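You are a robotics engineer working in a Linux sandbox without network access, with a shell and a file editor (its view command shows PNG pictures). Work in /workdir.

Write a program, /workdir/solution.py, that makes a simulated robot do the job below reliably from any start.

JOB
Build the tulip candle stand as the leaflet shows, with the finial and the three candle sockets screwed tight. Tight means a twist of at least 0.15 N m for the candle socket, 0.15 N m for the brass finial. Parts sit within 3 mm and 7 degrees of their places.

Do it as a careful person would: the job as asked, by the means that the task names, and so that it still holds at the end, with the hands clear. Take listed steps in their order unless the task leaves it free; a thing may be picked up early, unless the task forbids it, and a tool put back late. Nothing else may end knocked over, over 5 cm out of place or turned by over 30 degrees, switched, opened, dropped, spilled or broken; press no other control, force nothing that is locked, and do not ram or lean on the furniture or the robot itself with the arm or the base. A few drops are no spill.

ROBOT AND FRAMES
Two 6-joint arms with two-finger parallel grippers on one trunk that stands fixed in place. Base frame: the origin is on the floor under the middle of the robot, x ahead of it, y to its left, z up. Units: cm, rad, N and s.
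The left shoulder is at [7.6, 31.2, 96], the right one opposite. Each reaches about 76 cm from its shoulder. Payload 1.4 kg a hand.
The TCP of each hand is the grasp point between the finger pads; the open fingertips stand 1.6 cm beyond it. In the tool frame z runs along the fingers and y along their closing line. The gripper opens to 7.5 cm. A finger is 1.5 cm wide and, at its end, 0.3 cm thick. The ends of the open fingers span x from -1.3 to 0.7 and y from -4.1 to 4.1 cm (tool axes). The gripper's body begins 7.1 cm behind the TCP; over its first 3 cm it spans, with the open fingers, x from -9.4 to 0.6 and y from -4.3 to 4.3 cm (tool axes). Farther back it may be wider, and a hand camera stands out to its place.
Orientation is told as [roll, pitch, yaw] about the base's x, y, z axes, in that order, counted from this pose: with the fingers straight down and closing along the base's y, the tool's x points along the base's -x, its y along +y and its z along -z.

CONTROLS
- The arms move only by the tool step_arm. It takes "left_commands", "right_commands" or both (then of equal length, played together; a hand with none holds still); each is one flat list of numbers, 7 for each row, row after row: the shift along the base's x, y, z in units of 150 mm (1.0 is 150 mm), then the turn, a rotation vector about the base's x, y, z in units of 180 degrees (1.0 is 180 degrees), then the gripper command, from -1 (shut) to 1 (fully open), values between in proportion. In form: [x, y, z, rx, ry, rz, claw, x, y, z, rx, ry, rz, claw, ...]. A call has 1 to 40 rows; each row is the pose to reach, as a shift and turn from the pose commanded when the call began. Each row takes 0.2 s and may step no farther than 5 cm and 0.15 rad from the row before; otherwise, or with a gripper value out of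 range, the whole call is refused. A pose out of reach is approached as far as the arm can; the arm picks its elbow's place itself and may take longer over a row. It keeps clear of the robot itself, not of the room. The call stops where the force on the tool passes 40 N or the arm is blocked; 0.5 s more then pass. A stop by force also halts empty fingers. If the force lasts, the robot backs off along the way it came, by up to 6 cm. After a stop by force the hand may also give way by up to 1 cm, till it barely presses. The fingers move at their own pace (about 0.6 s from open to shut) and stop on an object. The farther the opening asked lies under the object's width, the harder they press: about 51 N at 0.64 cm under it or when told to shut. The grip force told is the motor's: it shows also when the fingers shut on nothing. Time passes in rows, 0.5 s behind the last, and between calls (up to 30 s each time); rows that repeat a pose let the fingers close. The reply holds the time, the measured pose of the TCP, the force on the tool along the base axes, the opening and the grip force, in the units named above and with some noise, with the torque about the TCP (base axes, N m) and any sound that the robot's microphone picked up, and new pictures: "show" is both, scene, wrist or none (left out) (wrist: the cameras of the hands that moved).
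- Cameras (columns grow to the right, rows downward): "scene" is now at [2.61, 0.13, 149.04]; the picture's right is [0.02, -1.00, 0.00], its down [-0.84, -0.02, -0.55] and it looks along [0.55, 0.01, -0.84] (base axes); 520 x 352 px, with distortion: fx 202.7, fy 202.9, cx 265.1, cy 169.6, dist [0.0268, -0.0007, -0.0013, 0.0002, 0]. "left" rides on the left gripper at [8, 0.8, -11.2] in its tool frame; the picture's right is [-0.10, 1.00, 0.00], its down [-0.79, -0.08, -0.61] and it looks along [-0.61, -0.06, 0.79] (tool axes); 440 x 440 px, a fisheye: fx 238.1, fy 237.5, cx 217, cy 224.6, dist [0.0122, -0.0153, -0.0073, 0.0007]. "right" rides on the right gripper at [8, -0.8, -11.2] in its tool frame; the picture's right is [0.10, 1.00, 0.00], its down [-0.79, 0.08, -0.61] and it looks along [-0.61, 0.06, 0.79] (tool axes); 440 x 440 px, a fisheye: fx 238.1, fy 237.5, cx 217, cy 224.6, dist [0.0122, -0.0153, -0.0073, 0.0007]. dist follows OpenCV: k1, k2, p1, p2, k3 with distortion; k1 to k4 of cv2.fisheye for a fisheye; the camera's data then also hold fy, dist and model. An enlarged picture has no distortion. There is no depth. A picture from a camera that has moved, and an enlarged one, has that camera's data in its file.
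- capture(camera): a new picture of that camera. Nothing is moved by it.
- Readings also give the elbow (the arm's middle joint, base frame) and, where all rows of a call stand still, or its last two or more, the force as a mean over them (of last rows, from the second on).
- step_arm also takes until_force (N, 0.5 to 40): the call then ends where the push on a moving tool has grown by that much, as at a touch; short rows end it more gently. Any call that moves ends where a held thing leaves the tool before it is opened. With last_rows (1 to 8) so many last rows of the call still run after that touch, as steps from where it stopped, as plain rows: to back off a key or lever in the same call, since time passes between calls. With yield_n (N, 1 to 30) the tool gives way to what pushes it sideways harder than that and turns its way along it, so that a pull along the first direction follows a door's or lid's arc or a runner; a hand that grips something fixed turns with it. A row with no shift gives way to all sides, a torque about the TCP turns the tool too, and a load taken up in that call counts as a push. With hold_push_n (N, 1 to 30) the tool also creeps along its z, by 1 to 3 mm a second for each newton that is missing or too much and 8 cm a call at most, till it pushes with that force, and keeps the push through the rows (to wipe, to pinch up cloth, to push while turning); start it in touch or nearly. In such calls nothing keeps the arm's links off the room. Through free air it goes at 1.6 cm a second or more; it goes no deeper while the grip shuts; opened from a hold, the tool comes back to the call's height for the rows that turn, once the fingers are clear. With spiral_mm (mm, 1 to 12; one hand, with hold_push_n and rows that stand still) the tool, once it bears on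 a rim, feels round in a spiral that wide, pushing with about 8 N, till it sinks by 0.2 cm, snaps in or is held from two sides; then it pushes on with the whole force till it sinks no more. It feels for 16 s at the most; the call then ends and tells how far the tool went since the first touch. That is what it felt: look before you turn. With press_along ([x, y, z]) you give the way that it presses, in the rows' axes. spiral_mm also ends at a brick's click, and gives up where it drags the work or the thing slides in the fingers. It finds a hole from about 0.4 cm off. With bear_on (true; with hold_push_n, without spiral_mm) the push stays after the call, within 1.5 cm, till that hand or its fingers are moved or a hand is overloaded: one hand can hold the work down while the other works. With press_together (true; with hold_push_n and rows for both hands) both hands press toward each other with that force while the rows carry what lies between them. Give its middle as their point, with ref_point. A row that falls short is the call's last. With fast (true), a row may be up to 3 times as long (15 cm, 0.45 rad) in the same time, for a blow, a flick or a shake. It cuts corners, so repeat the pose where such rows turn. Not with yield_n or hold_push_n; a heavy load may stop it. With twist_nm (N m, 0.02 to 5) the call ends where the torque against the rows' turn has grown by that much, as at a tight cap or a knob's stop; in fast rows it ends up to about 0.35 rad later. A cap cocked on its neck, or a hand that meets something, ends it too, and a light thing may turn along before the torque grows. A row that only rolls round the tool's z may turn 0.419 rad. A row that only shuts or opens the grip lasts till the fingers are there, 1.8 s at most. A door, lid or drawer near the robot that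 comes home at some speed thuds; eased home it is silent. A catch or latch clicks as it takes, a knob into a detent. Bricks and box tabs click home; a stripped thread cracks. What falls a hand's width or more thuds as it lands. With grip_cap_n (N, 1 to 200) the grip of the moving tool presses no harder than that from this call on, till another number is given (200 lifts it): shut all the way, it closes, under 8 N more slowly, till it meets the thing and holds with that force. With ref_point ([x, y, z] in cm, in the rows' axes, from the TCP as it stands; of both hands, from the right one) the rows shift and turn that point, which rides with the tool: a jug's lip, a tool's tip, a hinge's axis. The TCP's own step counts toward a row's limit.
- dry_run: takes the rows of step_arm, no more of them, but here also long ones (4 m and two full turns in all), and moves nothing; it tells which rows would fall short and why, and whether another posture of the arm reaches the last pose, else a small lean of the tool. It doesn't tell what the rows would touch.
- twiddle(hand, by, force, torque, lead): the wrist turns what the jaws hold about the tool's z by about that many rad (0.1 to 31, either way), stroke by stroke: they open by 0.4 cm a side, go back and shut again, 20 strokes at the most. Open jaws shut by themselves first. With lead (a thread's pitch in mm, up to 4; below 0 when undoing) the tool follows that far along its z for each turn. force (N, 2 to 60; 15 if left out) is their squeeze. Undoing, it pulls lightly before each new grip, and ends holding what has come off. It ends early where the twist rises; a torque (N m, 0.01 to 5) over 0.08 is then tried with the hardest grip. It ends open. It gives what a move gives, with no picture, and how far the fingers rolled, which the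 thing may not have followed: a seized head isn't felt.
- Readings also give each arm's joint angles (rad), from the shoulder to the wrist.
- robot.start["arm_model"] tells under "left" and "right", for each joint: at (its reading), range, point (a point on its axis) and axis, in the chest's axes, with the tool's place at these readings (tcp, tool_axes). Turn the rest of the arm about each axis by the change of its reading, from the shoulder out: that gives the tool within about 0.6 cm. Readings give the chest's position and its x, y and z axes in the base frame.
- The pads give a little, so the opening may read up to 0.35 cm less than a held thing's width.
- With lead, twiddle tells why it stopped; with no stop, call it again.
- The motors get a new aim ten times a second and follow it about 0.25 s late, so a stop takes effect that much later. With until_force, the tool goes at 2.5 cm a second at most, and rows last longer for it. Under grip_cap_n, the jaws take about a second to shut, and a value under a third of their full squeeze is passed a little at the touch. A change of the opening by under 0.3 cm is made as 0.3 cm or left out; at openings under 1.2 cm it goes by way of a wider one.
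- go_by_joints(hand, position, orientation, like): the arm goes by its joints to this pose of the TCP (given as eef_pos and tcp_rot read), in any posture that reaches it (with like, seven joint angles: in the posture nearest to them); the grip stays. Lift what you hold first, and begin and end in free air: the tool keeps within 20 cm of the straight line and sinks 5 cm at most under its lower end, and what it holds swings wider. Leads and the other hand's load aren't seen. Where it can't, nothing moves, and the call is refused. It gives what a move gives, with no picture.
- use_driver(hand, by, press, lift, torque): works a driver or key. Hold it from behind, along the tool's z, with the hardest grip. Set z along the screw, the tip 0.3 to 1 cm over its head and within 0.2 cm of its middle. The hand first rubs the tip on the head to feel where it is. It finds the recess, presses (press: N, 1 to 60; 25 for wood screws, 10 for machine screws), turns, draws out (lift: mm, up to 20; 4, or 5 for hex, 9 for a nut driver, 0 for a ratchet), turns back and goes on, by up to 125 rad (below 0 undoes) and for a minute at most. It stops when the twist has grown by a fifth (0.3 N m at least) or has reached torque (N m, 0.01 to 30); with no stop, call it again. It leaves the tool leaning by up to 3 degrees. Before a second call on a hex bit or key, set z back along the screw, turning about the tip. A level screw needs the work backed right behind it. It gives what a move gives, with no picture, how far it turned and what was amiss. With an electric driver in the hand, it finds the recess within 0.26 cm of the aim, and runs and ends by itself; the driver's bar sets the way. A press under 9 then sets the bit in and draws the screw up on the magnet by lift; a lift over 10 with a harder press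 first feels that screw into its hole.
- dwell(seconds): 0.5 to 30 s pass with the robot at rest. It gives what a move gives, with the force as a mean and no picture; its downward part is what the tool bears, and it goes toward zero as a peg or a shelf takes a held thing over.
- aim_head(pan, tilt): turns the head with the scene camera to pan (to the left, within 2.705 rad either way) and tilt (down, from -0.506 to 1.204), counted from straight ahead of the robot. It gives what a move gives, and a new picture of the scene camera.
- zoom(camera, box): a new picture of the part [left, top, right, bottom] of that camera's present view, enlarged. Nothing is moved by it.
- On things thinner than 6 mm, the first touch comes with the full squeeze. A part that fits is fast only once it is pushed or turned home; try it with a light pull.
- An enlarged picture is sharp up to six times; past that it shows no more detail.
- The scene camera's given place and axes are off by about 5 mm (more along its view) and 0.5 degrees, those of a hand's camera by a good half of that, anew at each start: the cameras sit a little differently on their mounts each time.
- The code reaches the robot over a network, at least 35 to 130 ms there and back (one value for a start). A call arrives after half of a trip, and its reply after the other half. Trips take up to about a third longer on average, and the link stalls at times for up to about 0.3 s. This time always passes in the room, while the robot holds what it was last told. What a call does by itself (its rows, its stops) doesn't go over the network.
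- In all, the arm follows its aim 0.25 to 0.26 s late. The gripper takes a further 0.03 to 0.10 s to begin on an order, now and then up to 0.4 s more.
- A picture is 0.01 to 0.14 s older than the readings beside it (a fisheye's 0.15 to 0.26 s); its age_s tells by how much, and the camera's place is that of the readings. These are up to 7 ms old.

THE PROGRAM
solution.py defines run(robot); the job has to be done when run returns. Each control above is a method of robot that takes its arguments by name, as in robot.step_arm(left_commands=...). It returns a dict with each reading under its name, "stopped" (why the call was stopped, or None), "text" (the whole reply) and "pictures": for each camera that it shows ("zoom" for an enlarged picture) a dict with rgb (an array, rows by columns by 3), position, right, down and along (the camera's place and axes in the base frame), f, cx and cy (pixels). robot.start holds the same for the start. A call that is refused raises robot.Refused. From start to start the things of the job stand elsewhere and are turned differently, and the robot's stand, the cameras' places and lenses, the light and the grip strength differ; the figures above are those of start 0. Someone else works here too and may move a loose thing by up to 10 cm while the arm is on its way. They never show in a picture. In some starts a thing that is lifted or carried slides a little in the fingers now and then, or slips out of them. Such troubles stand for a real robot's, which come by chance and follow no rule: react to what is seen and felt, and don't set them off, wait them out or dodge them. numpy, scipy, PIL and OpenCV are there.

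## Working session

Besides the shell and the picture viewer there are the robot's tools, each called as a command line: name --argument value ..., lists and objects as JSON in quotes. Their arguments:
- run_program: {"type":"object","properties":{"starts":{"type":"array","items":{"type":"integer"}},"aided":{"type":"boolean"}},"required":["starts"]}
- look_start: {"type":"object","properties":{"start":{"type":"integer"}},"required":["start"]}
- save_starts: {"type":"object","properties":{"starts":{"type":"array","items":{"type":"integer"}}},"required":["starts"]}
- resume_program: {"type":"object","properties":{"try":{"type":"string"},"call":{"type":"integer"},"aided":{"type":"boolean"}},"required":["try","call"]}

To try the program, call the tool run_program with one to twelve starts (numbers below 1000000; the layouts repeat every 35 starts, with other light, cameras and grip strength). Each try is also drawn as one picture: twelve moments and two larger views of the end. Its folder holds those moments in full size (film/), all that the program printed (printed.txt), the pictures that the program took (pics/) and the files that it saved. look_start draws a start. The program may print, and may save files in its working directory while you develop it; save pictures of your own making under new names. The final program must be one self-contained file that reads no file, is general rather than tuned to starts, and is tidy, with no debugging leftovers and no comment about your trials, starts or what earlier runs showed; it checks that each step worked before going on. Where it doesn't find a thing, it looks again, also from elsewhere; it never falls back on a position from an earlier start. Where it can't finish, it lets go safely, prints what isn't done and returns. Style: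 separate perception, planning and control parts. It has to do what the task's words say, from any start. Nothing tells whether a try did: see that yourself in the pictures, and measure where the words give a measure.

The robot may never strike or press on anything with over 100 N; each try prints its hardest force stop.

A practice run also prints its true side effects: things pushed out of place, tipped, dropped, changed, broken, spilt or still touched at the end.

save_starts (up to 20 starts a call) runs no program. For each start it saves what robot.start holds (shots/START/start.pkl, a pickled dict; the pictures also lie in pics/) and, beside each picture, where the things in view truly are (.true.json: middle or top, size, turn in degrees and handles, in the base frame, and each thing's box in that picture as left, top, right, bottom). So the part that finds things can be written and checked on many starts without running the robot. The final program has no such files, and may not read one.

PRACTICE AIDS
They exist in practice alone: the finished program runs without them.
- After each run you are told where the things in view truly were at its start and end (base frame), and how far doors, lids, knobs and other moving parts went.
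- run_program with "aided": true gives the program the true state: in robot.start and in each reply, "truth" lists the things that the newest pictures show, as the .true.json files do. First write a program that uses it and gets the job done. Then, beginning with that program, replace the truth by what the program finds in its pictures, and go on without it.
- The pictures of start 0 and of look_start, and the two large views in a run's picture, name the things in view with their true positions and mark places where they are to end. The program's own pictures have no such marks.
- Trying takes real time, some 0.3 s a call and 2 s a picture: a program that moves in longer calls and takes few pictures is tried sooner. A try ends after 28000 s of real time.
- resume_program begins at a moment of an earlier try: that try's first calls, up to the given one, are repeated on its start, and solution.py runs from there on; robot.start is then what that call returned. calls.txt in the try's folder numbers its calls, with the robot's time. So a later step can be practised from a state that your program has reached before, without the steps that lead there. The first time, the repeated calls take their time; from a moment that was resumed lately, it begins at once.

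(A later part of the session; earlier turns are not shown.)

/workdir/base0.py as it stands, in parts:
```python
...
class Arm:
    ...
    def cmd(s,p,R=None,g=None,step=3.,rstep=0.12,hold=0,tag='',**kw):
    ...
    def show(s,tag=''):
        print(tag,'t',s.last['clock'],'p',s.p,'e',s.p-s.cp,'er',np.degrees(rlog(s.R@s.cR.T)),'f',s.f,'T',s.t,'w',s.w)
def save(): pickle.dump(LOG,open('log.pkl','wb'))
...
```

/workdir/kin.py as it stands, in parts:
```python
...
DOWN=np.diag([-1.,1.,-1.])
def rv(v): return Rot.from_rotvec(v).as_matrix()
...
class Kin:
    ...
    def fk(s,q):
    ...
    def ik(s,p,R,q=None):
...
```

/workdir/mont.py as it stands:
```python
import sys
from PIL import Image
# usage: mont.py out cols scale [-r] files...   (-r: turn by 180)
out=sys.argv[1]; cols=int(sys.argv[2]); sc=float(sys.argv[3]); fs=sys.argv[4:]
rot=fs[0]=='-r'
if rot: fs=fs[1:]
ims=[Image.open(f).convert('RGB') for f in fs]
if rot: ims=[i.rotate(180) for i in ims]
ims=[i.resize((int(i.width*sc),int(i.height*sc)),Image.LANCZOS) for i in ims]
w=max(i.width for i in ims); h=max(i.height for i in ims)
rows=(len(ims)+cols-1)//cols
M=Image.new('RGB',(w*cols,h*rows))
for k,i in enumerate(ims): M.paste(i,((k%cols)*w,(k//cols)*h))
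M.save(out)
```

View /workdir/v/a.png

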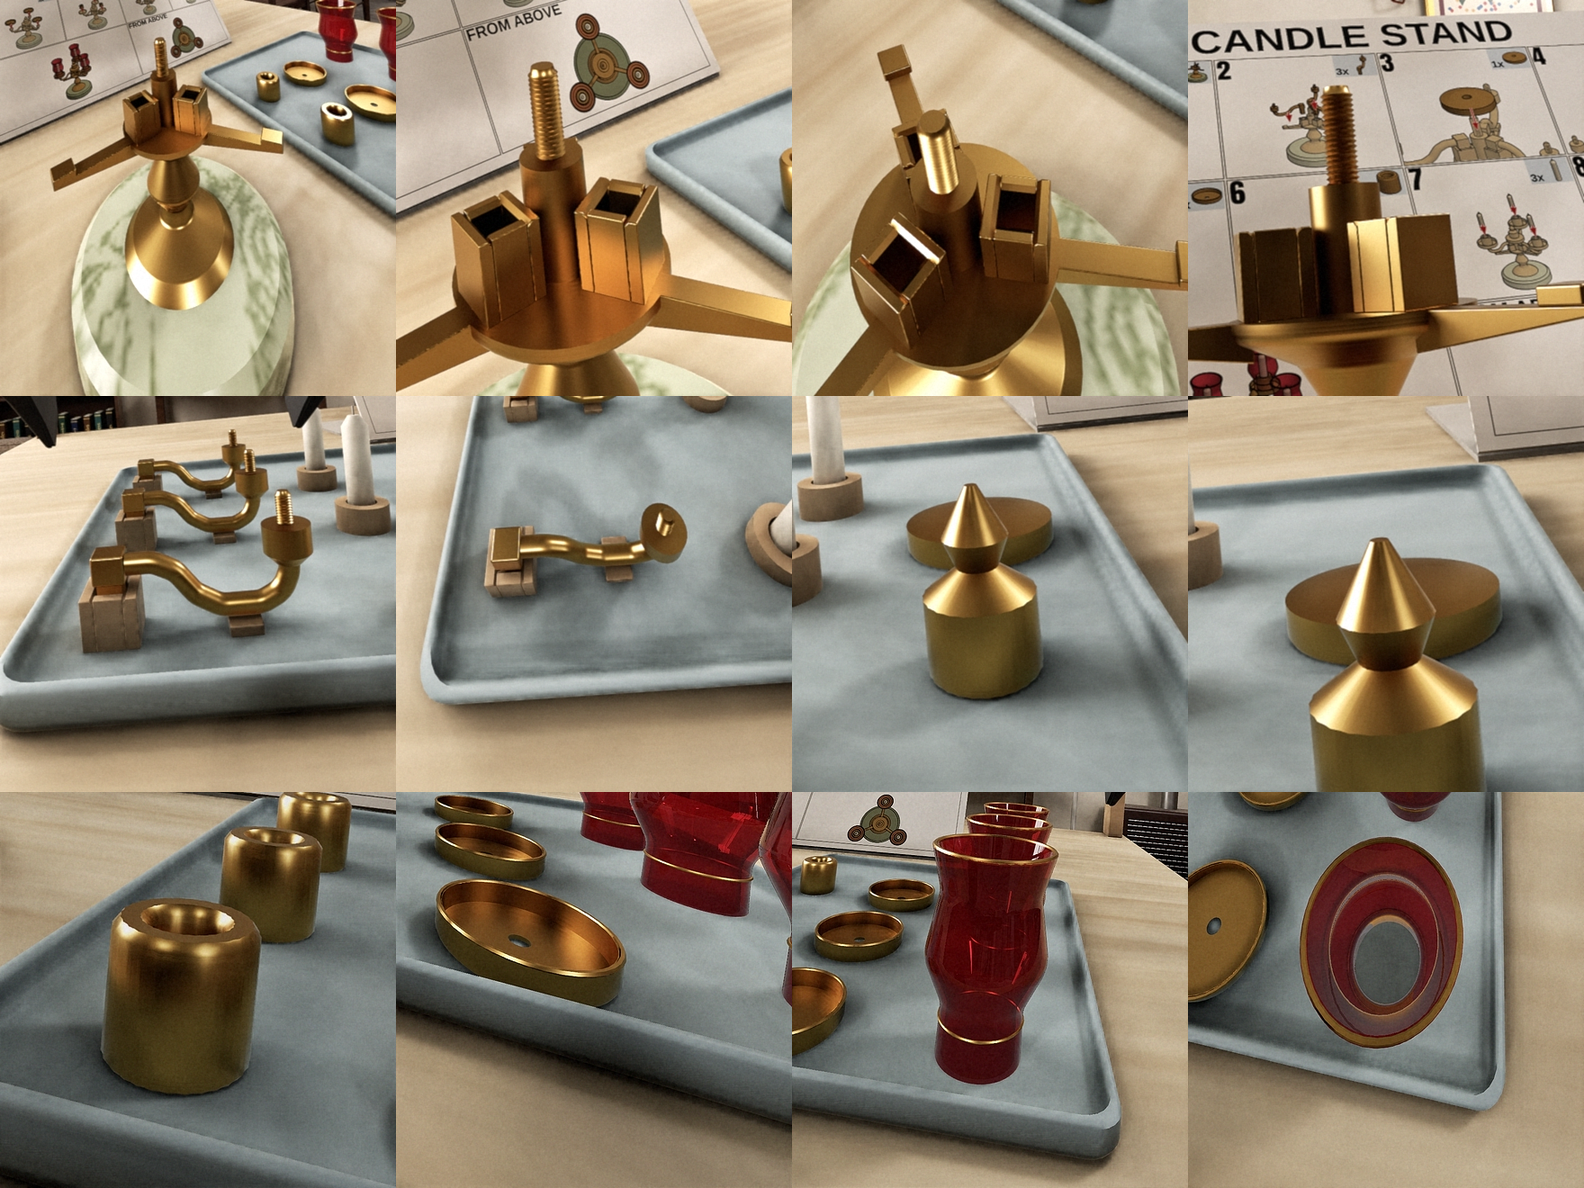

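View /workdir/v/b.png

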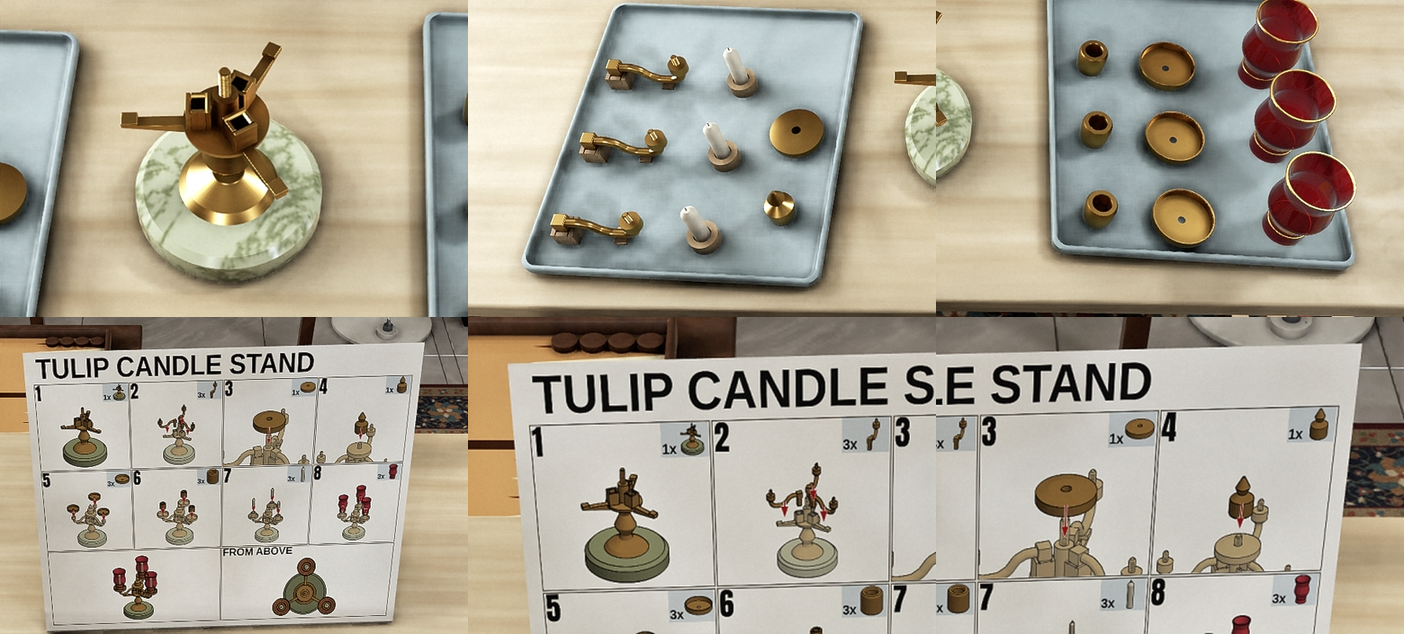

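```bash
cd /workdir && cat > t4.py <<'E'
from kin import *
import json
np.set_printoptions(precision=2,suppress=True,linewidth=170)
st=pickle.load(open('shots/0/start.pkl','rb'))
K=Kin(st['arm_model']['left'])
p,R,J,P=K.fk(np.zeros(6)); print(P); print(J[3:].T); print(p,R); print(K.lim)
print({k:(v if k!='pictures' and k!='arm_model' and k!='text' else '') for k,v in st.items()})
def aim(az,t): return rv([0,0,np.radians(az)])@rv([0,-np.radians(t),0])@DOWN
def ok(p,R):
    q0=np.array([np.arctan2(p[1]-30,p[0]-6),1.2,1.2,0.5,0,0])*[1,1,1,1,1,1]
    q,e=K.ik(np.array(p,float),R,K.at.copy())
    return e<1e-3 and (q>=K.lim[:,0]+.05).all() and (q<=K.lim[:,1]-.05).all()
for z in (77,91,103):
  for t in (0,20,30,40):
    row=[]
    for az in (0,30,45,60,90,115):
        rs=[r for r in range(20,72) if ok([6+r,30,z],aim(az,t))]
        row.append((rs[0],rs[-1]) if rs else None)
    print(z,t,row)
for s in range(20):
    T=json.load(open(f'shots/{s}/pics/'+[f for f in __import__('os').listdir(f'shots/{s}/pics') if 'scene' in f and 'true' in f][0]))
    if s==0: print(json.dumps(T)[:700])
E
python t4.py
```

```text
[[  6.    30.    91.91]
 [  8.    30.    96.  ]
 [  8.    29.99 122.4 ]
 [  2.    29.99 146.9 ]
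 [ -1.94  30.   154.3 ]
 [  2.01  26.47 154.3 ]]
[[ 0.  0. -1.]
 [ 0.  1.  0.]
 [ 0.  1. -0.]
 [ 0.  1. -0.]
 [-1.  0.  0.]
 [ 0.  1.  0.]]
[  6.4   13.37 154.3 ] [[ 1.  0. -0.]
 [-0. -0. -1.]
 [-0.  1. -0.]]
[[-2.58  3.02]
 [-1.54  2.06]
 [ 0.03  3.05]
 [-1.54  1.54]
 [ 0.03  3.11]
 [-2.06  2.06]]
{'stopped': None, 'text': '', 'clock': 0.0, 'left_eef_pos': [25.05, 48.01, 100.37], 'left_tcp_rot': [0.007, -0.005, 0.003], 'left_force': [0.5, 0.3, 0.8], 'left_wrist_torque': [-0.03, -0.01, -0.01], 'left_grip_width': 7.49, 'left_finger_force': 0.2, 'left_joint angles': [-0.654, 0.086, 0.0, 1.641, 1.407, 1.573, -0.651], 'left_elbow': [9.42, 32.6, 122.31], 'right_eef_pos': [27.66, -44.6, 102.48], 'right_tcp_rot': [-0.016, -0.004, -0.005], 'right_force': [-0.5, 0.3, -0.1], 'right_wrist_torque': [-0.02, -0.04, -0.01], 'right_grip_width': 7.49, 'right_finger_force': 0.0, 'right_joint angles': [-0.503, 0.105, 0.0, 1.536, 1.491, 1.583, -0.497], 'right_elbow': [10.2, -32.29, 122.3], 'chest position': [0.01, 0.01, 96.01], 'chest axes': [[1.0, -0.0004, 0.0], [0.0004, 1.0, 0.0], [0.0, 0.0, 1.0]], 'head pan, tilt': [0.019, 0.991], 'pictures': '', 'arm_model': ''}
77 0 [(20, 48), (20, 49), (20, 50), (20, 51), (20, 53), (20, 55)]
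77 20 [(20, 57), (20, 56), (20, 56), (20, 55), (20, 53), None]
77 30 [(20, 61), (20, 60), (20, 59), (20, 57), (20, 52), None]
77 40 [(24, 65), (22, 64), (20, 61), (20, 59), (21, 52), None]
91 0 [(20, 44), (20, 44), (20, 45), (20, 46), (20, 48), (20, 50)]
91 20 [(20, 54), (20, 53), (20, 52), (20, 51), (20, 47), None]
91 30 [(20, 58), (20, 57), (20, 55), (20, 53), (20, 47), None]
91 40 [(20, 63), (20, 61), (20, 59), (20, 56), (21, 45), None]
103 0 [None, None, None, None, None, None]
103 20 [(20, 46), (20, 45), (20, 43), (20, 40), None, None]
103 30 [(20, 52), (20, 50), (20, 48), (20, 44), None, None]
103 40 [(20, 57), (20, 55), (20, 52), (20, 48), None, None]
{"time_s": 0.0, "things": [{"name": "candle stand foot", "centre": [48.1, 2.4, 81.9], "size": [13.6, 13.8, 15.8], "yaw": -118.0, "tilt": 0, "foot_top_z": [74.0, 89.8], "box": [244, 147, 278, 188]}, {"name": "wax pan", "centre": [37.9, -23.6, 75.1], "size": [5.7, 5.7, 1.0], "yaw": -93.0, "tilt": 0, "foot_top_z": [74.6, 75.6], "box": [320, 188, 335, 202]}, {"name": "short candle", "centre": [36.4, 26.8, 77.7], "size": [1.4, 1.4, 6.2], "yaw": -92.0, "tilt": 0, "foot_top_z": [74.6, 80.8], "box": [194, 189, 202, 198]}, {"name": "red tulip glass", "centre": [37.4, -32.8, 79.1], "size": [5.7, 5.7, 9.0], "yaw": -93.0, "tilt": 0, "foot_top_z": [74.6, 83.6], "box": [347, 179, 368, 202]}, {"name": "bra
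```

```bash
cd /workdir && cat > t5.py <<'E'
import json,os,numpy as np,glob,pickle
np.set_printoptions(precision=1,suppress=True,linewidth=200)
for s in range(20):
    T=json.load(open(glob.glob(f'shots/{s}/pics/*scene*true*')[0]))['things']
    g=lambda n:np.array(sorted([t['centre'][:2] for t in T if n in t['name']])).reshape(-1,2)
    F=g('foot')[0]; B=g('branch'); G=g('glass'); S=g('socket'); D=g('disc'); C=g('short candle'); Pn=g('pan')
    dl=lambda A:np.hypot(*(A-[6,30]).T); dr=lambda A:np.hypot(*(A-[6,-30]).T)
    print(s,'F',F,'dL %.0f dR %.0f'%(dl(F),dr(F)),'B',dl(B+[0,3.3]),'az',np.degrees(np.arctan2(*(B[-1]+[0,3.3]-[6,30])[::-1])).round(),'G',dr(G),'P',dr(Pn),'S',S[:1],'D',D, set(t['name'] for t in T)-{'candle stand foot','wax pan','short candle','red tulip glass','brass branch','candle socket','locking disc'})
E
python t5.py; python mont.py v/a.png 5 0.6 shots/{0,1,2,3,4,5,6,7,8,9,10,11,12,13,14,15,16,17,18,19}/pics/*scene.png
```

```text
0 F [48.1  2.4] dL 50 dR 53 B [32.1 40.4 48.6] az 10.0 G [31.5 40.1 48.7] P [32.5 40.9 49.4] S [[ 38.3 -15.9]] D [[47.7 19.9]] set()
1 F [46.  -9.5] dL 56 dR 45 B [25.1 33.7 42.3] az 3.0 G [29.4 36.9 44.8] P [25.6 34.  42.5] S [[ 30.8 -28.7]] D [[42.6 13.5]] set()
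2 F [55.  -0.5] dL 58 dR 57 B [35.8 44.4 52.9] az 6.0 G [35.1 43.6 52.1] P [34.8 43.3 51.9] S [[ 40.5 -18.7]] D [[53.3 16.2]] set()
3 F [51.6  6.4] dL 51 dR 58 B [33.6 41.9 50.2] az 16.0 G [32.1 40.6 49.2] P [33.  41.4 49.8] S [[ 38.2 -14.8]] D [[49.8 24.4]] set()
4 F [53.3  2. ] dL 55 dR 57 B [34.1 42.1 50.3] az 16.0 G [30.3 38.9 47.5] P [30.8 39.2 47.8] S [[ 36.8 -17.5]] D [[48.7 24.7]] set()
5 F [48.7  2.6] dL 51 dR 54 B [32.6 41.1 49.7] az 15.0 G [30.6 39.2 47.8] P [31.1 39.6 48.1] S [[ 37.1 -17.1]] D [[50.8 23.5]] set()
6 F [52.5 16.7] dL 48 dR 66 B [42.9 50.1 57.7] az 23.0 G [35.3 43.9 52.4] P [37.6 45.8 54.1] S [[40.8 -8.2]] D [[52.7 33.6]] set()
7 F [41.4 -2.8] dL 48 dR 45 B [21.  29.4 38. ] az 11.0 G [23.5 31.3 39.4] P [20.8 29.4 37.9] S [[ 26.3 -22.6]] D [[39.  18.1]] set()
8 F [52.   0.2] dL 55 dR 55 B [38.1 46.6 55.1] az 8.0 G [36.  44.5 53. ] P [35.7 44.2 52.8] S [[ 41.6 -18.9]] D [[54.9 19.2]] set()
9 F [49.   7.1] dL 49 dR 57 B [34.  42.1 50.4] az 13.0 G [32.4 40.8 49.2] P [31.2 39.8 48.4] S [[ 36.7 -20.4]] D [[49.1 22.6]] set()
10 F [55.7  9.7] dL 54 dR 64 B [40.4 48.2 56.2] az 20.0 G [34.6 43.2 51.8] P [35.3 43.8 52.3] S [[ 40.7 -15.2]] D [[53.3 29.9]] set()
11 F [46.8 -2.4] dL 52 dR 49 B [27.8 36.  44.5] az 6.0 G [29.8 37.6 45.7] P [26.7 35.2 43.6] S [[ 32.  -25.3]] D [[43.5 16.5]] set()
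12 F [49.2  2.2] dL 51 dR 54 B [35.2 43.  51. ] az 15.0 G [30.6 39.2 47.8] P [31.  39.5 48. ] S [[ 37.2 -18.2]] D [[48.6 24.5]] set()
13 F [53.3 14.5] dL 50 dR 65 B [42.3 50.  58. ] az 24.0 G [35.8 44.4 52.9] P [38.  46.2 54.5] S [[40.9 -7.7]] D [[54.3 34.5]] set()
14 F [53.7  1. ] dL 56 dR 57 B [33.  41.4 49.9] az 11.0 G [31.7 40.1 48.5] P [30.7 39.3 47.9] S [[ 36.9 -21.9]] D [[50.3 20.7]] set()
15 F [53.3  3.2] dL 54 dR 58 B [34.1 42.2 50.5] az 17.0 G [31.4 40.  48.6] P [32.5 40.9 49.3] S [[ 37.2 -13.4]] D [[49.4 25.9]] set()
16 F [52.8  0. ] dL 56 dR 56 B [32.9 41.  49.2] az 16.0 G [30.8 39.5 48.1] P [31.8 40.2 48.7] S [[ 37.9 -16.9]] D [[48.1 24.7]] set()
17 F [42.5 -1.5] dL 48 dR 46 B [27.1 35.3 43.6] az 11.0 G [28.9 37.1 45.4] P [27.1 35.7 44.3] S [[ 33.  -22.4]] D [[42.9 19.7]] set()
18 F [43.2 -5.3] dL 51 dR 45 B [27.  35.5 44. ] az 12.0 G [29.2 37.2 45.4] P [26.8 35.4 44. ] S [[ 32.5 -23.6]] D [[45.3 19.9]] set()
19 F [47.2 -4.4] dL 54 dR 49 B [30.9 39.5 48.1] az 5.0 G [32.9 41.1 49.4] P [31.  39.6 48.2] S [[ 37.1 -25.1]] D [[49.1 15.3]] set()
```

View /workdir/v/a.png

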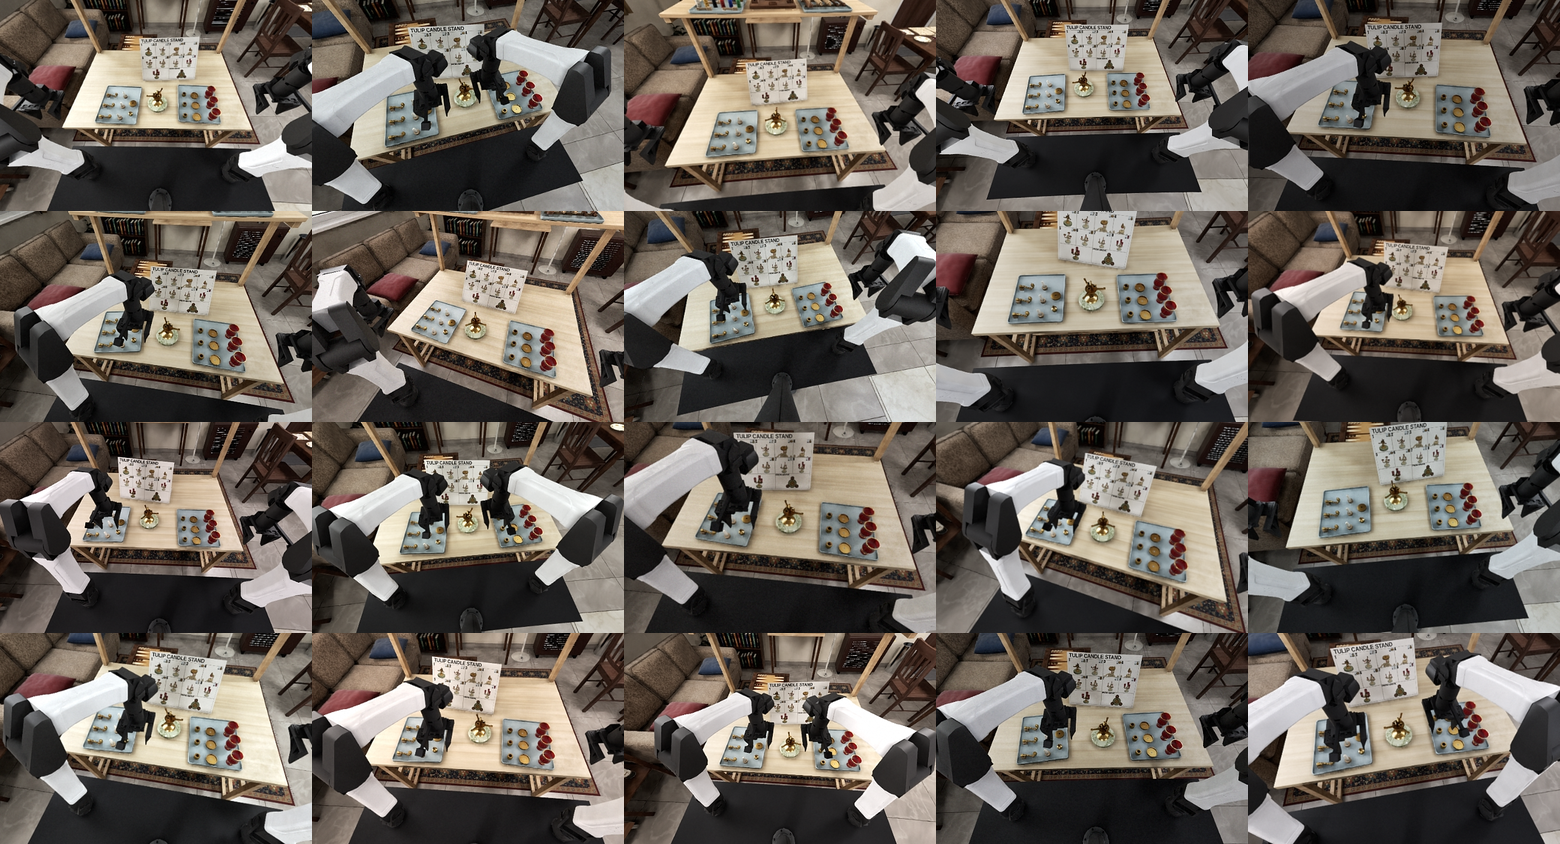

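```bash
cd /workdir && cat > e4.py <<'E'
def run(robot):
    t0=time.time()
    T=robot.start['truth']; T=T['things'] if isinstance(T,dict) else T
    f=[t for t in T if 'foot' in t['name']][0]; print(f)
    F=np.array(f['centre']); F[2]=74
    L=Arm(robot,'left')
    az=np.degrees(np.arctan2(F[1]-30,F[0]-6)); R=aim(az,35)
    L.cmd([25,40,100]); L.cmd(F+[-2,2,22],R,hold=2); L.show('above')
    p=F+[0,0,13.6]
    L.cmd(p+[0,0,3],step=1); L.cmd(p,step=1,hold=2); L.show('at')
    L.cmd(p+(p-L.p),hold=2,show='wrist'); L.show('at2')
    p=L.cp.copy()
    L.cmd(p,g=-1,hold=5,show='wrist'); L.show('shut')
    for k in range(1,11):
        r=L.cmd(p+[0,0,0.5*k],hold=2); L.show(f'lift{k}')
    r=L.cmd(L.cp,hold=1,show='both'); print(r['text']); print([t for t in r['truth'] if 'foot' in t['name']] if isinstance(r['truth'],list) else r['truth'])
    L.cmd(L.cp+[-9,0,0],aim(az-40,35),step=0.7,rstep=0.05,hold=2,show='both'); L.show('moved')
    p=L.cp.copy()
    for k in range(1,11):
        r=L.cmd(p-[0,0,0.5*k],hold=2); L.show(f'down{k}')
    L.cmd(L.cp,g=1,hold=4); L.cmd(L.cp+[0,0,8],show='both'); L.cmd([25,40,100],aim(0,10),show='scene')
    print('real',time.time()-t0); save()
E
cat base0.py e4.py > solution.py
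```

```text
(no output)
```

run_program --starts '[0,3,5]' --aided true

```text
start 0: the program ran to its end; ended at 49 s after 31 calls; force stops 0; side effects: none; picture: runs/006_start0/film.png
truly, at the start (base frame, cm): candle stand foot middle [48.1, 2.4, 81.9], turned -118.0 degrees; wax pan middle [37.9, -23.6, 75.1], turned -93.0 degrees; short candle middle [36.4, 26.8, 77.7], turned -92.0 degrees; red tulip glass middle [37.4, -32.8, 79.1], turned -93.0 degrees; brass branch middle [53.9, 35.2, 77.0], turned -92.0 degrees; brass branch middle [45.4, 35.6, 77.0], turned -92.0 degrees; wax pan middle [46.5, -24.0, 75.1], turned -93.0 degrees; short candle middle [45.0, 26.5, 77.7], turned -92.0 degrees; red tulip glass middle [54.6, -33.7, 79.1], turned -93.0 degrees; red tulip glass middle [46.0, -33.3, 79.1], turned -93.0 degrees; wax pan middle [55.1, -24.4, 75.1], turned -93.0 degrees; short candle middle [53.6, 26.2, 77.7], turned -92.0 degrees; brass branch middle [36.8, 35.9, 77.0], turned -92.0 degrees; locking disc middle [47.7, 19.9, 75.1], turned -92.0 degrees; candle socket middle [38.3, -15.9, 75.9], turned -93.0 degrees; candle socket middle [46.9, -16.3, 75.9], turned -93.0 degrees
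truly, at the end (base frame, cm): candle stand foot middle [38.3, 3.9, 81.9], turned -162.0 degrees; wax pan middle [37.9, -23.6, 75.1], turned -93.0 degrees; short candle middle [36.4, 26.8, 77.7], turned -92.0 degrees; red tulip glass middle [37.4, -32.8, 79.1], turned -93.0 degrees; brass branch middle [53.9, 35.2, 77.0], turned -92.0 degrees; brass branch middle [45.4, 35.6, 77.0], turned -92.0 degrees; wax pan middle [46.5, -24.0, 75.1], turned -93.0 degrees; short candle middle [45.0, 26.5, 77.7], turned -92.0 degrees; red tulip glass middle [54.6, -33.7, 79.1], turned -93.0 degrees; red tulip glass middle [46.0, -33.3, 79.1], turned -93.0 degrees; wax pan middle [55.1, -24.4, 75.1], turned -93.0 degrees; short candle middle [53.6, 26.2, 77.7], turned -92.0 degrees; brass branch middle [36.8, 35.9, 77.0], turned -92.0 degrees; locking disc middle [47.7, 19.9, 75.1], turned -92.0 degrees; candle socket middle [38.3, -15.9, 75.9], turned -93.0 degrees; candle socket middle [46.9, -16.3, 75.9], turned -93.0 degrees
f [  0.1   1.  -11. ] T [-0.19 -0.11  0.05] w 1.65
clock: 25.6
left_eef_pos: [46.58, 3.39, 87.97]
left_tcp_rot: [-0.01, -0.511, -0.562]
left_force: [0.0, 1.3, -10.6]
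left_mean force: [-0.65, 0.65, -10.94]
left_wrist_torque: [-0.22, -0.11, 0.06]
left_grip_width: 1.65
left_finger_force: 50.9
left_joint angles: [0.578, 0.576, 0.0, 1.518, 0.536, 1.569, 0.014]
left_elbow: [19.7, 21.02, 118.09]
right_eef_pos: [27.67, -44.6, 102.48]
right_tcp_rot: [-0.018, -0.004, -0.005]
right_force: [-0.2, 0.0, -0.4]
right_mean force: [-0.02, -0.13, -0.04]
right_wrist_torque: [0.0, 0.01, 0.02]
right_grip_width: 7.49
right_finger_force: 0.1
right_joint angles: [-0.503, 0.105, 0.0, 1.536, 1.489, 1.583, -0.497]
right_elbow: [10.2, -32.29, 122.3]
left joints allow a turn about the tool's z of: [2.094, -2.094]
chest position: [0.03, 0.01, 96.01]
chest axes: [[1.0, 0.0, -0.0002], [0.0, 1.0, 0.0], [0.0002, 0.0, 1.0]]
head pan, tilt: [0.019, 0.991]
[{'name': 'candle stand foot', 'centre': [46.4, 3.5, 82.1], 'size': [13.6, 13.8, 15.8], 'yaw': -122.0, 'tilt': 2, 'foot_top_z': [73.9, 90.2]}]
moved t 29.5 p [38.52  3.65 88.21] e [-0.49  1.31 -3.58] er [4.605 3.619 0.857] f [  4.2  -3.1 -11.8] T [-0.01 -0.1   0.  ] w 1.65
down1 t 30.7 p [38.22  3.55 87.91] e [-0.79  1.21 -3.38] er [4.538 3.841 0.475] f [  4.7  -2.  -10.9] T [-0.01  0.02  0.04] w 1.65
down2 t 31.9 p [38.27  3.53 87.87] e [-0.74  1.19 -2.92] er [4.459 3.712 0.535] f [ 5.1 -2.4 -6.3] T [-0.11  0.23  0.02] w 1.65
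down3 t 33.2 p [38.27  3.51 87.84] e [-0.74  1.17 -2.45] er [4.233 3.481 0.564] f [ 4.2 -3.  -3.6] T [0.04 0.16 0.03] w 1.65
down4 t 34.4 p [38.26  3.5  87.83] e [-0.75  1.16 -1.96] er [4.009 3.249 0.538] f [ 4.8 -1.1 -3.4] T [ 0.08  0.27 -0.1 ] w 1.65
down5 t 35.6 p [38.26  3.5  87.8 ] e [-0.75  1.16 -1.49] er [3.798 2.972 0.543] f [ 3.   0.4 -0.8] T [ 0.14  0.26 -0.14] w 1.65
down6 t 36.9 p [38.25  3.51 87.8 ] e [-0.76  1.17 -0.99] er [3.531 2.68  0.605] f [3.4 0.6 1.7] T [ 0.17  0.27 -0.2 ] w 1.68
down7 t 38.1 p [38.25  3.52 87.77] e [-0.76  1.18 -0.52] er [3.112 2.489 0.516] f [2.3 1.5 3.9] T [ 0.19  0.28 -0.24] w 1.68
down8 t 39.4 p [38.26  3.52 87.75] e [-0.75  1.18 -0.04] er [2.923 2.327 0.576] f [1.4 2.1 5.5] T [ 0.24  0.22 -0.26] w 1.68
down9 t 40.6 p [38.26  3.5  87.7 ] e [-0.75  1.16  0.41] er [2.71  2.054 0.584] f [0.1 2.8 8.2] T [ 0.28  0.25 -0.3 ] w 1.68
down10 t 41.8 p [38.26  3.49 87.68] e [-0.75  1.15  0.89] er [2.438 1.965 0.524] f [-0.7  4.6  9.1] T [ 0.14  0.32 -0.36] w 1.68
real 54.478386878967285

start 3: the program ran to its end; ended at 46 s after 31 calls; force stops 0; side effects: none; picture: runs/006_start3/film.png
truly, at the start (base frame, cm): candle stand foot middle [51.6, 6.4, 81.9], turned -104.0 degrees; wax pan middle [38.1, -22.5, 75.1], turned -91.0 degrees; short candle middle [37.8, 30.1, 77.7], turned -86.0 degrees; red tulip glass middle [38.0, -31.8, 79.1], turned -91.0 degrees; brass branch middle [54.4, 40.2, 77.0], turned -86.0 degrees; brass branch middle [45.8, 39.7, 77.0], turned -86.0 degrees; wax pan middle [46.7, -22.6, 75.1], turned -91.0 degrees; short candle middle [46.4, 30.6, 77.7], turned -86.0 degrees; red tulip glass middle [55.2, -32.0, 79.1], turned -91.0 degrees; red tulip glass middle [46.6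, -31.9, 79.1], turned -91.0 degrees; wax pan middle [55.3, -22.7, 75.1], turned -91.0 degrees; short candle middle [54.9, 31.2, 77.7], turned -86.0 degrees; brass branch middle [37.2, 39.1, 77.0], turned -86.0 degrees; locking disc middle [49.8, 24.4, 75.1], turned -86.0 degrees; candle socket middle [38.2, -14.8, 75.9], turned -91.0 degrees; candle socket middle [46.8, -14.9, 75.9], turned -91.0 degrees
truly, at the end (base frame, cm): candle stand foot middle [48.7, 6.2, 81.9], turned -120.0 degrees; wax pan middle [38.1, -22.5, 75.1], turned -91.0 degrees; short candle middle [37.8, 30.1, 77.7], turned -86.0 degrees; red tulip glass middle [38.0, -31.8, 79.1], turned -91.0 degrees; brass branch middle [54.4, 40.2, 77.0], turned -86.0 degrees; brass branch middle [45.8, 39.7, 77.0], turned -86.0 degrees; wax pan middle [46.7, -22.6, 75.1], turned -91.0 degrees; short candle middle [46.4, 30.6, 77.7], turned -86.0 degrees; red tulip glass middle [55.2, -32.0, 79.1], turned -91.0 degrees; red tulip glass middle [46.6, -31.9, 79.1], turned -91.0 degrees; wax pan middle [55.3, -22.7, 75.1], turned -91.0 degrees; short candle middle [54.9, 31.2, 77.7], turned -86.0 degrees; brass branch middle [37.2, 39.1, 77.0], turned -86.0 degrees; locking disc middle [49.8, 24.4, 75.1], turned -86.0 degrees; candle socket middle [38.2, -14.8, 75.9], turned -91.0 degrees; candle socket middle [46.8, -14.9, 75.9], turned -91.0 degrees

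left_force: [-1.1, -1.0, -9.2]
left_mean force: [-0.99, -0.62, -10.05]
left_wrist_torque: [-0.06, -0.16, -0.03]
left_grip_width: 4.01
left_finger_force: 55.0
left_joint angles: [0.487, 0.607, 0.0, 1.452, 0.541, 1.566, -0.01]
left_elbow: [21.09, 22.01, 117.71]
right_eef_pos: [28.45, -43.15, 97.48]
right_tcp_rot: [-0.014, 0.0, -0.005]
right_force: [-0.2, -0.4, 0.0]
right_mean force: [0.01, -0.22, 0.04]
right_wrist_torque: [0.01, 0.01, 0.02]
right_grip_width: 7.49
right_finger_force: 0.1
right_joint angles: [-0.45, 0.096, 0.0, 1.745, 1.295, 1.583, -0.443]
right_elbow: [10.1, -31.99, 122.3]
left joints allow a turn about the tool's z of: [2.094, -2.094]
chest position: [0.01, 0.01, 96.02]
chest axes: [[1.0, 0.0, -0.0002], [0.0, 1.0, 0.0], [0.0002, 0.0, 1.0]]
head pan, tilt: [-0.021, 1.084]
[{'name': 'candle stand foot', 'centre': [50.3, 7.6, 82.4], 'size': [13.6, 13.8, 15.8], 'yaw': -103.0, 'tilt': 5, 'foot_top_z': [73.8, 91.0]}]
STOPPED stopped in row 6 (left hand): the held thing left the tool; the commanded pose is now the measured one
moved t 27.2 p [48.32  5.89 91.95] e [ 5.89 -0.49  0.19] er [-0.573 -0.805 25.197] f [-0.7  0.   0.1] T [ 0.05 -0.11 -0.04] w 0.7
down1 t 28.4 p [48.31  5.87 91.93] e [ 5.88 -0.51  0.67] er [-0.573 -0.805 25.197] f [ 1.1 -0.2  2.7] T [ 0.07  0.   -0.01] w 0.7
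down2 t 29.6 p [48.32  5.86 91.9 ] e [ 5.89 -0.52  1.14] er [-0.519 -0.882 25.263] f [ 0.3 -1.2  7.1] T [ 0.11  0.01 -0.03] w 0.7
down3 t 30.8 p [48.33  5.91 91.88] e [ 5.9  -0.47  1.62] er [-0.777 -1.119 25.183] f [-0.3  0.2  6.2] T [0.14 0.05 0.  ] w 0.7
down4 t 31.9 p [48.3   5.9  91.84] e [ 5.87 -0.48  2.08] er [-1.103 -1.459 25.194] f [-1.9  0.7  8.8] T [ 0.13  0.06 -0.01] w 0.7
down5 t 33.1 p [48.32  5.95 91.8 ] e [ 5.89 -0.43  2.54] er [-1.244 -1.559 25.251] f [-1.9  1.8 10. ] T [0.14 0.05 0.  ] w 0.7
down6 t 34.3 p [48.31  5.94 91.77] e [ 5.88 -0.44  3.01] er [-1.387 -1.657 25.194] f [-3.3  2.6 12. ] T [ 0.09  0.04 -0.06] w 0.7
down7 t 35.5 p [48.27  5.92 91.72] e [ 5.84 -0.46  3.46] er [-1.762 -2.028 25.149] f [-4.5  3.  13.7] T [ 0.16  0.06 -0.04] w 0.7
down8 t 36.6 p [48.25  5.91 91.68] e [ 5.82 -0.47  3.92] er [-1.947 -2.269 25.217] f [-4.7  3.2 15.5] T [ 0.11  0.04 -0.02] w 0.7
down9 t 37.8 p [48.27  5.91 91.65] e [ 5.84 -0.47  4.39] er [-2.044 -2.333 25.103] f [-6.8  4.5 16.7] T [ 0.15  0.07 -0.06] w 0.7
down10 t 39.0 p [48.25  5.89 91.61] e [ 5.82 -0.49  4.85] er [-2.302 -2.568 25.138] f [-8.4  5.8 19.4] T [ 0.16  0.12 -0.06] w 0.7
real 48.41189432144165

start 5: the program ran to its end; ended at 47 s after 31 calls; force stops 0; side effects: none; picture: runs/006_start5/film.png
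truly, at the start (base frame, cm): candle stand foot middle [48.7, 2.6, 81.9], turned -69.0 degrees; wax pan middle [36.7, -24.8, 75.1], turned -93.0 degrees; short candle middle [38.3, 28.2, 77.7], turned -81.0 degrees; red tulip glass middle [36.3, -34.0, 79.1], turned -93.0 degrees; brass branch middle [53.9, 39.8, 77.0], turned -81.0 degrees; brass branch middle [45.4, 38.5, 77.0], turned -81.0 degrees; wax pan middle [45.3, -25.2, 75.1], turned -93.0 degrees; short candle middle [46.8, 29.5, 77.7], turned -81.0 degrees; red tulip glass middle [53.5, -34.9, 79.1], turned -93.0 degrees; red tulip glass middle [44.9, -34.5, 79.1], turned -93.0 degrees; wax pan middle [53.9, -25.6, 75.1], turned -93.0 degrees; short candle middle [55.3, 30.8, 77.7], turned -81.0 degrees; brass branch middle [36.9, 37.2, 77.0], turned -81.0 degrees; locking disc middle [50.8, 23.5, 75.1], turned -81.0 degrees; candle socket middle [37.1, -17.1, 75.9], turned -93.0 degrees; candle socket middle [45.7, -17.5, 75.9], turned -93.0 degrees
truly, at the end (base frame, cm): candle stand foot middle [39.0, 4.1, 81.9], turned -109.0 degrees; wax pan middle [36.7, -24.8, 75.1], turned -93.0 degrees; short candle middle [38.3, 28.2, 77.7], turned -81.0 degrees; red tulip glass middle [36.3, -34.0, 79.1], turned -93.0 degrees; brass branch middle [53.9, 39.8, 77.0], turned -81.0 degrees; brass branch middle [45.4, 38.5, 77.0], turned -81.0 degrees; wax pan middle [45.3, -25.2, 75.1], turned -93.0 degrees; short candle middle [46.8, 29.5, 77.7], turned -81.0 degrees; red tulip glass middle [53.5, -34.9, 79.1], turned -93.0 degrees; red tulip glass middle [44.9, -34.5, 79.1], turned -93.0 degrees; wax pan middle [53.9, -25.6, 75.1], turned -93.0 degrees; short candle middle [55.3, 30.8, 77.7], turned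 -81.0 degrees; brass branch middle [36.9, 37.2, 77.0], turned -81.0 degrees; locking disc middle [50.8, 23.5, 75.1], turned -81.0 degrees; candle socket middle [37.1, -17.1, 75.9], turned -93.0 degrees; candle socket middle [45.7, -17.5, 75.9], turned -93.0 degrees
3  -0.4 -10.9] T [-0.05 -0.05 -0.02] w 5.32
clock: 25.1
left_eef_pos: [47.11, 3.45, 88.09]
left_tcp_rot: [-0.01, -0.52, -0.571]
left_force: [-0.8, 0.0, -9.8]
left_mean force: [-1.11, 0.16, -10.4]
left_wrist_torque: [-0.08, -0.08, -0.01]
left_grip_width: 5.32
left_finger_force: 56.9
left_joint angles: [0.571, 0.585, 0.0, 1.503, 0.534, 1.56, 0.0]
left_elbow: [19.91, 21.12, 118.01]
right_eef_pos: [28.0, -44.5, 97.54]
right_tcp_rot: [-0.012, 0.002, -0.003]
right_force: [0.3, 0.2, 1.0]
right_mean force: [0.2, 0.25, 0.26]
right_wrist_torque: [0.05, -0.04, 0.0]
right_grip_width: 7.5
right_finger_force: 0.1
right_joint angles: [-0.496, 0.106, 0.0, 1.733, 1.299, 1.583, -0.492]
right_elbow: [10.21, -32.31, 122.3]
left joints allow a turn about the tool's z of: [2.094, -2.094]
chest position: [0.01, 0.01, 95.99]
chest axes: [[1.0, 0.0, -0.0002], [0.0, 1.0, 0.0], [0.0002, 0.0, 1.0]]
head pan, tilt: [0.136, 0.876]
[{'name': 'candle stand foot', 'centre': [47.3, 3.7, 82.2], 'size': [13.6, 13.8, 15.8], 'yaw': -69.0, 'tilt': 3, 'foot_top_z': [73.9, 90.6]}]
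moved t 28.9 p [39.3   4.12 88.1 ] e [-0.28  1.42 -3.69] er [5.328 2.682 0.432] f [  3.4  -2.1 -12. ] T [-0.04 -0.24 -0.08] w 5.3
down1 t 30.0 p [39.03  4.12 87.92] e [-0.55  1.42 -3.37] er [5.302 3.137 0.217] f [ 3.3 -2.9 -8.4] T [ 0.16 -0.21 -0.08] w 5.3
down2 t 31.2 p [39.04  3.94 87.77] e [-0.54  1.24 -3.02] er [ 4.849  2.871 -0.014] f [ 3.5 -3.  -8.3] T [ 0.16 -0.28 -0.06] w 5.3
down3 t 32.3 p [39.01  3.81 87.68] e [-0.57  1.11 -2.61] er [ 4.516  2.601 -0.098] f [ 2.9 -2.3 -6.3] T [ 0.16 -0.4  -0.01] w 5.3
down4 t 33.5 p [38.96  3.79 87.63] e [-0.62  1.09 -2.16] er [ 4.384  2.452 -0.153] f [ 1.4 -1.2 -4. ] T [ 0.14 -0.48  0.05] w 5.3
down5 t 34.6 p [38.96  3.83 87.57] e [-0.62  1.13 -1.72] er [ 4.304  2.324 -0.092] f [ 1.2 -2.4 -1.9] T [ 0.21 -0.49  0.06] w 5.3
down6 t 35.8 p [38.92  3.81 87.52] e [-0.66  1.11 -1.27] er [ 4.061  2.145 -0.032] f [ 0.9 -0.4 -0.2] T [ 0.16 -0.54  0.07] w 5.3
down7 t 36.9 p [38.92  3.84 87.48] e [-0.66  1.14 -0.81] er [ 3.857  2.028 -0.003] f [0.6 0.3 1.5] T [ 0.15 -0.22 -0.07] w 5.3
down8 t 38.0 p [38.87  3.77 87.45] e [-0.71  1.07 -0.34] er [ 3.446  1.997 -0.068] f [0.3 1.1 3.5] T [ 0.16 -0.16 -0.17] w 5.3
down9 t 39.2 p [38.86  3.77 87.41] e [-0.72  1.07  0.12] er [2.885 1.87  0.011] f [-2.2  1.6  7.4] T [ 0.07 -0.3  -0.05] w 5.3
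down10 t 40.3 p [38.82  3.74 87.38] e [-0.76  1.04  0.59] er [ 2.475  1.837 -0.113] f [-1.1  3.3  7.1] T [ 0.05 -0.27 -0.09] w 5.3
real 48.801799058914185
```

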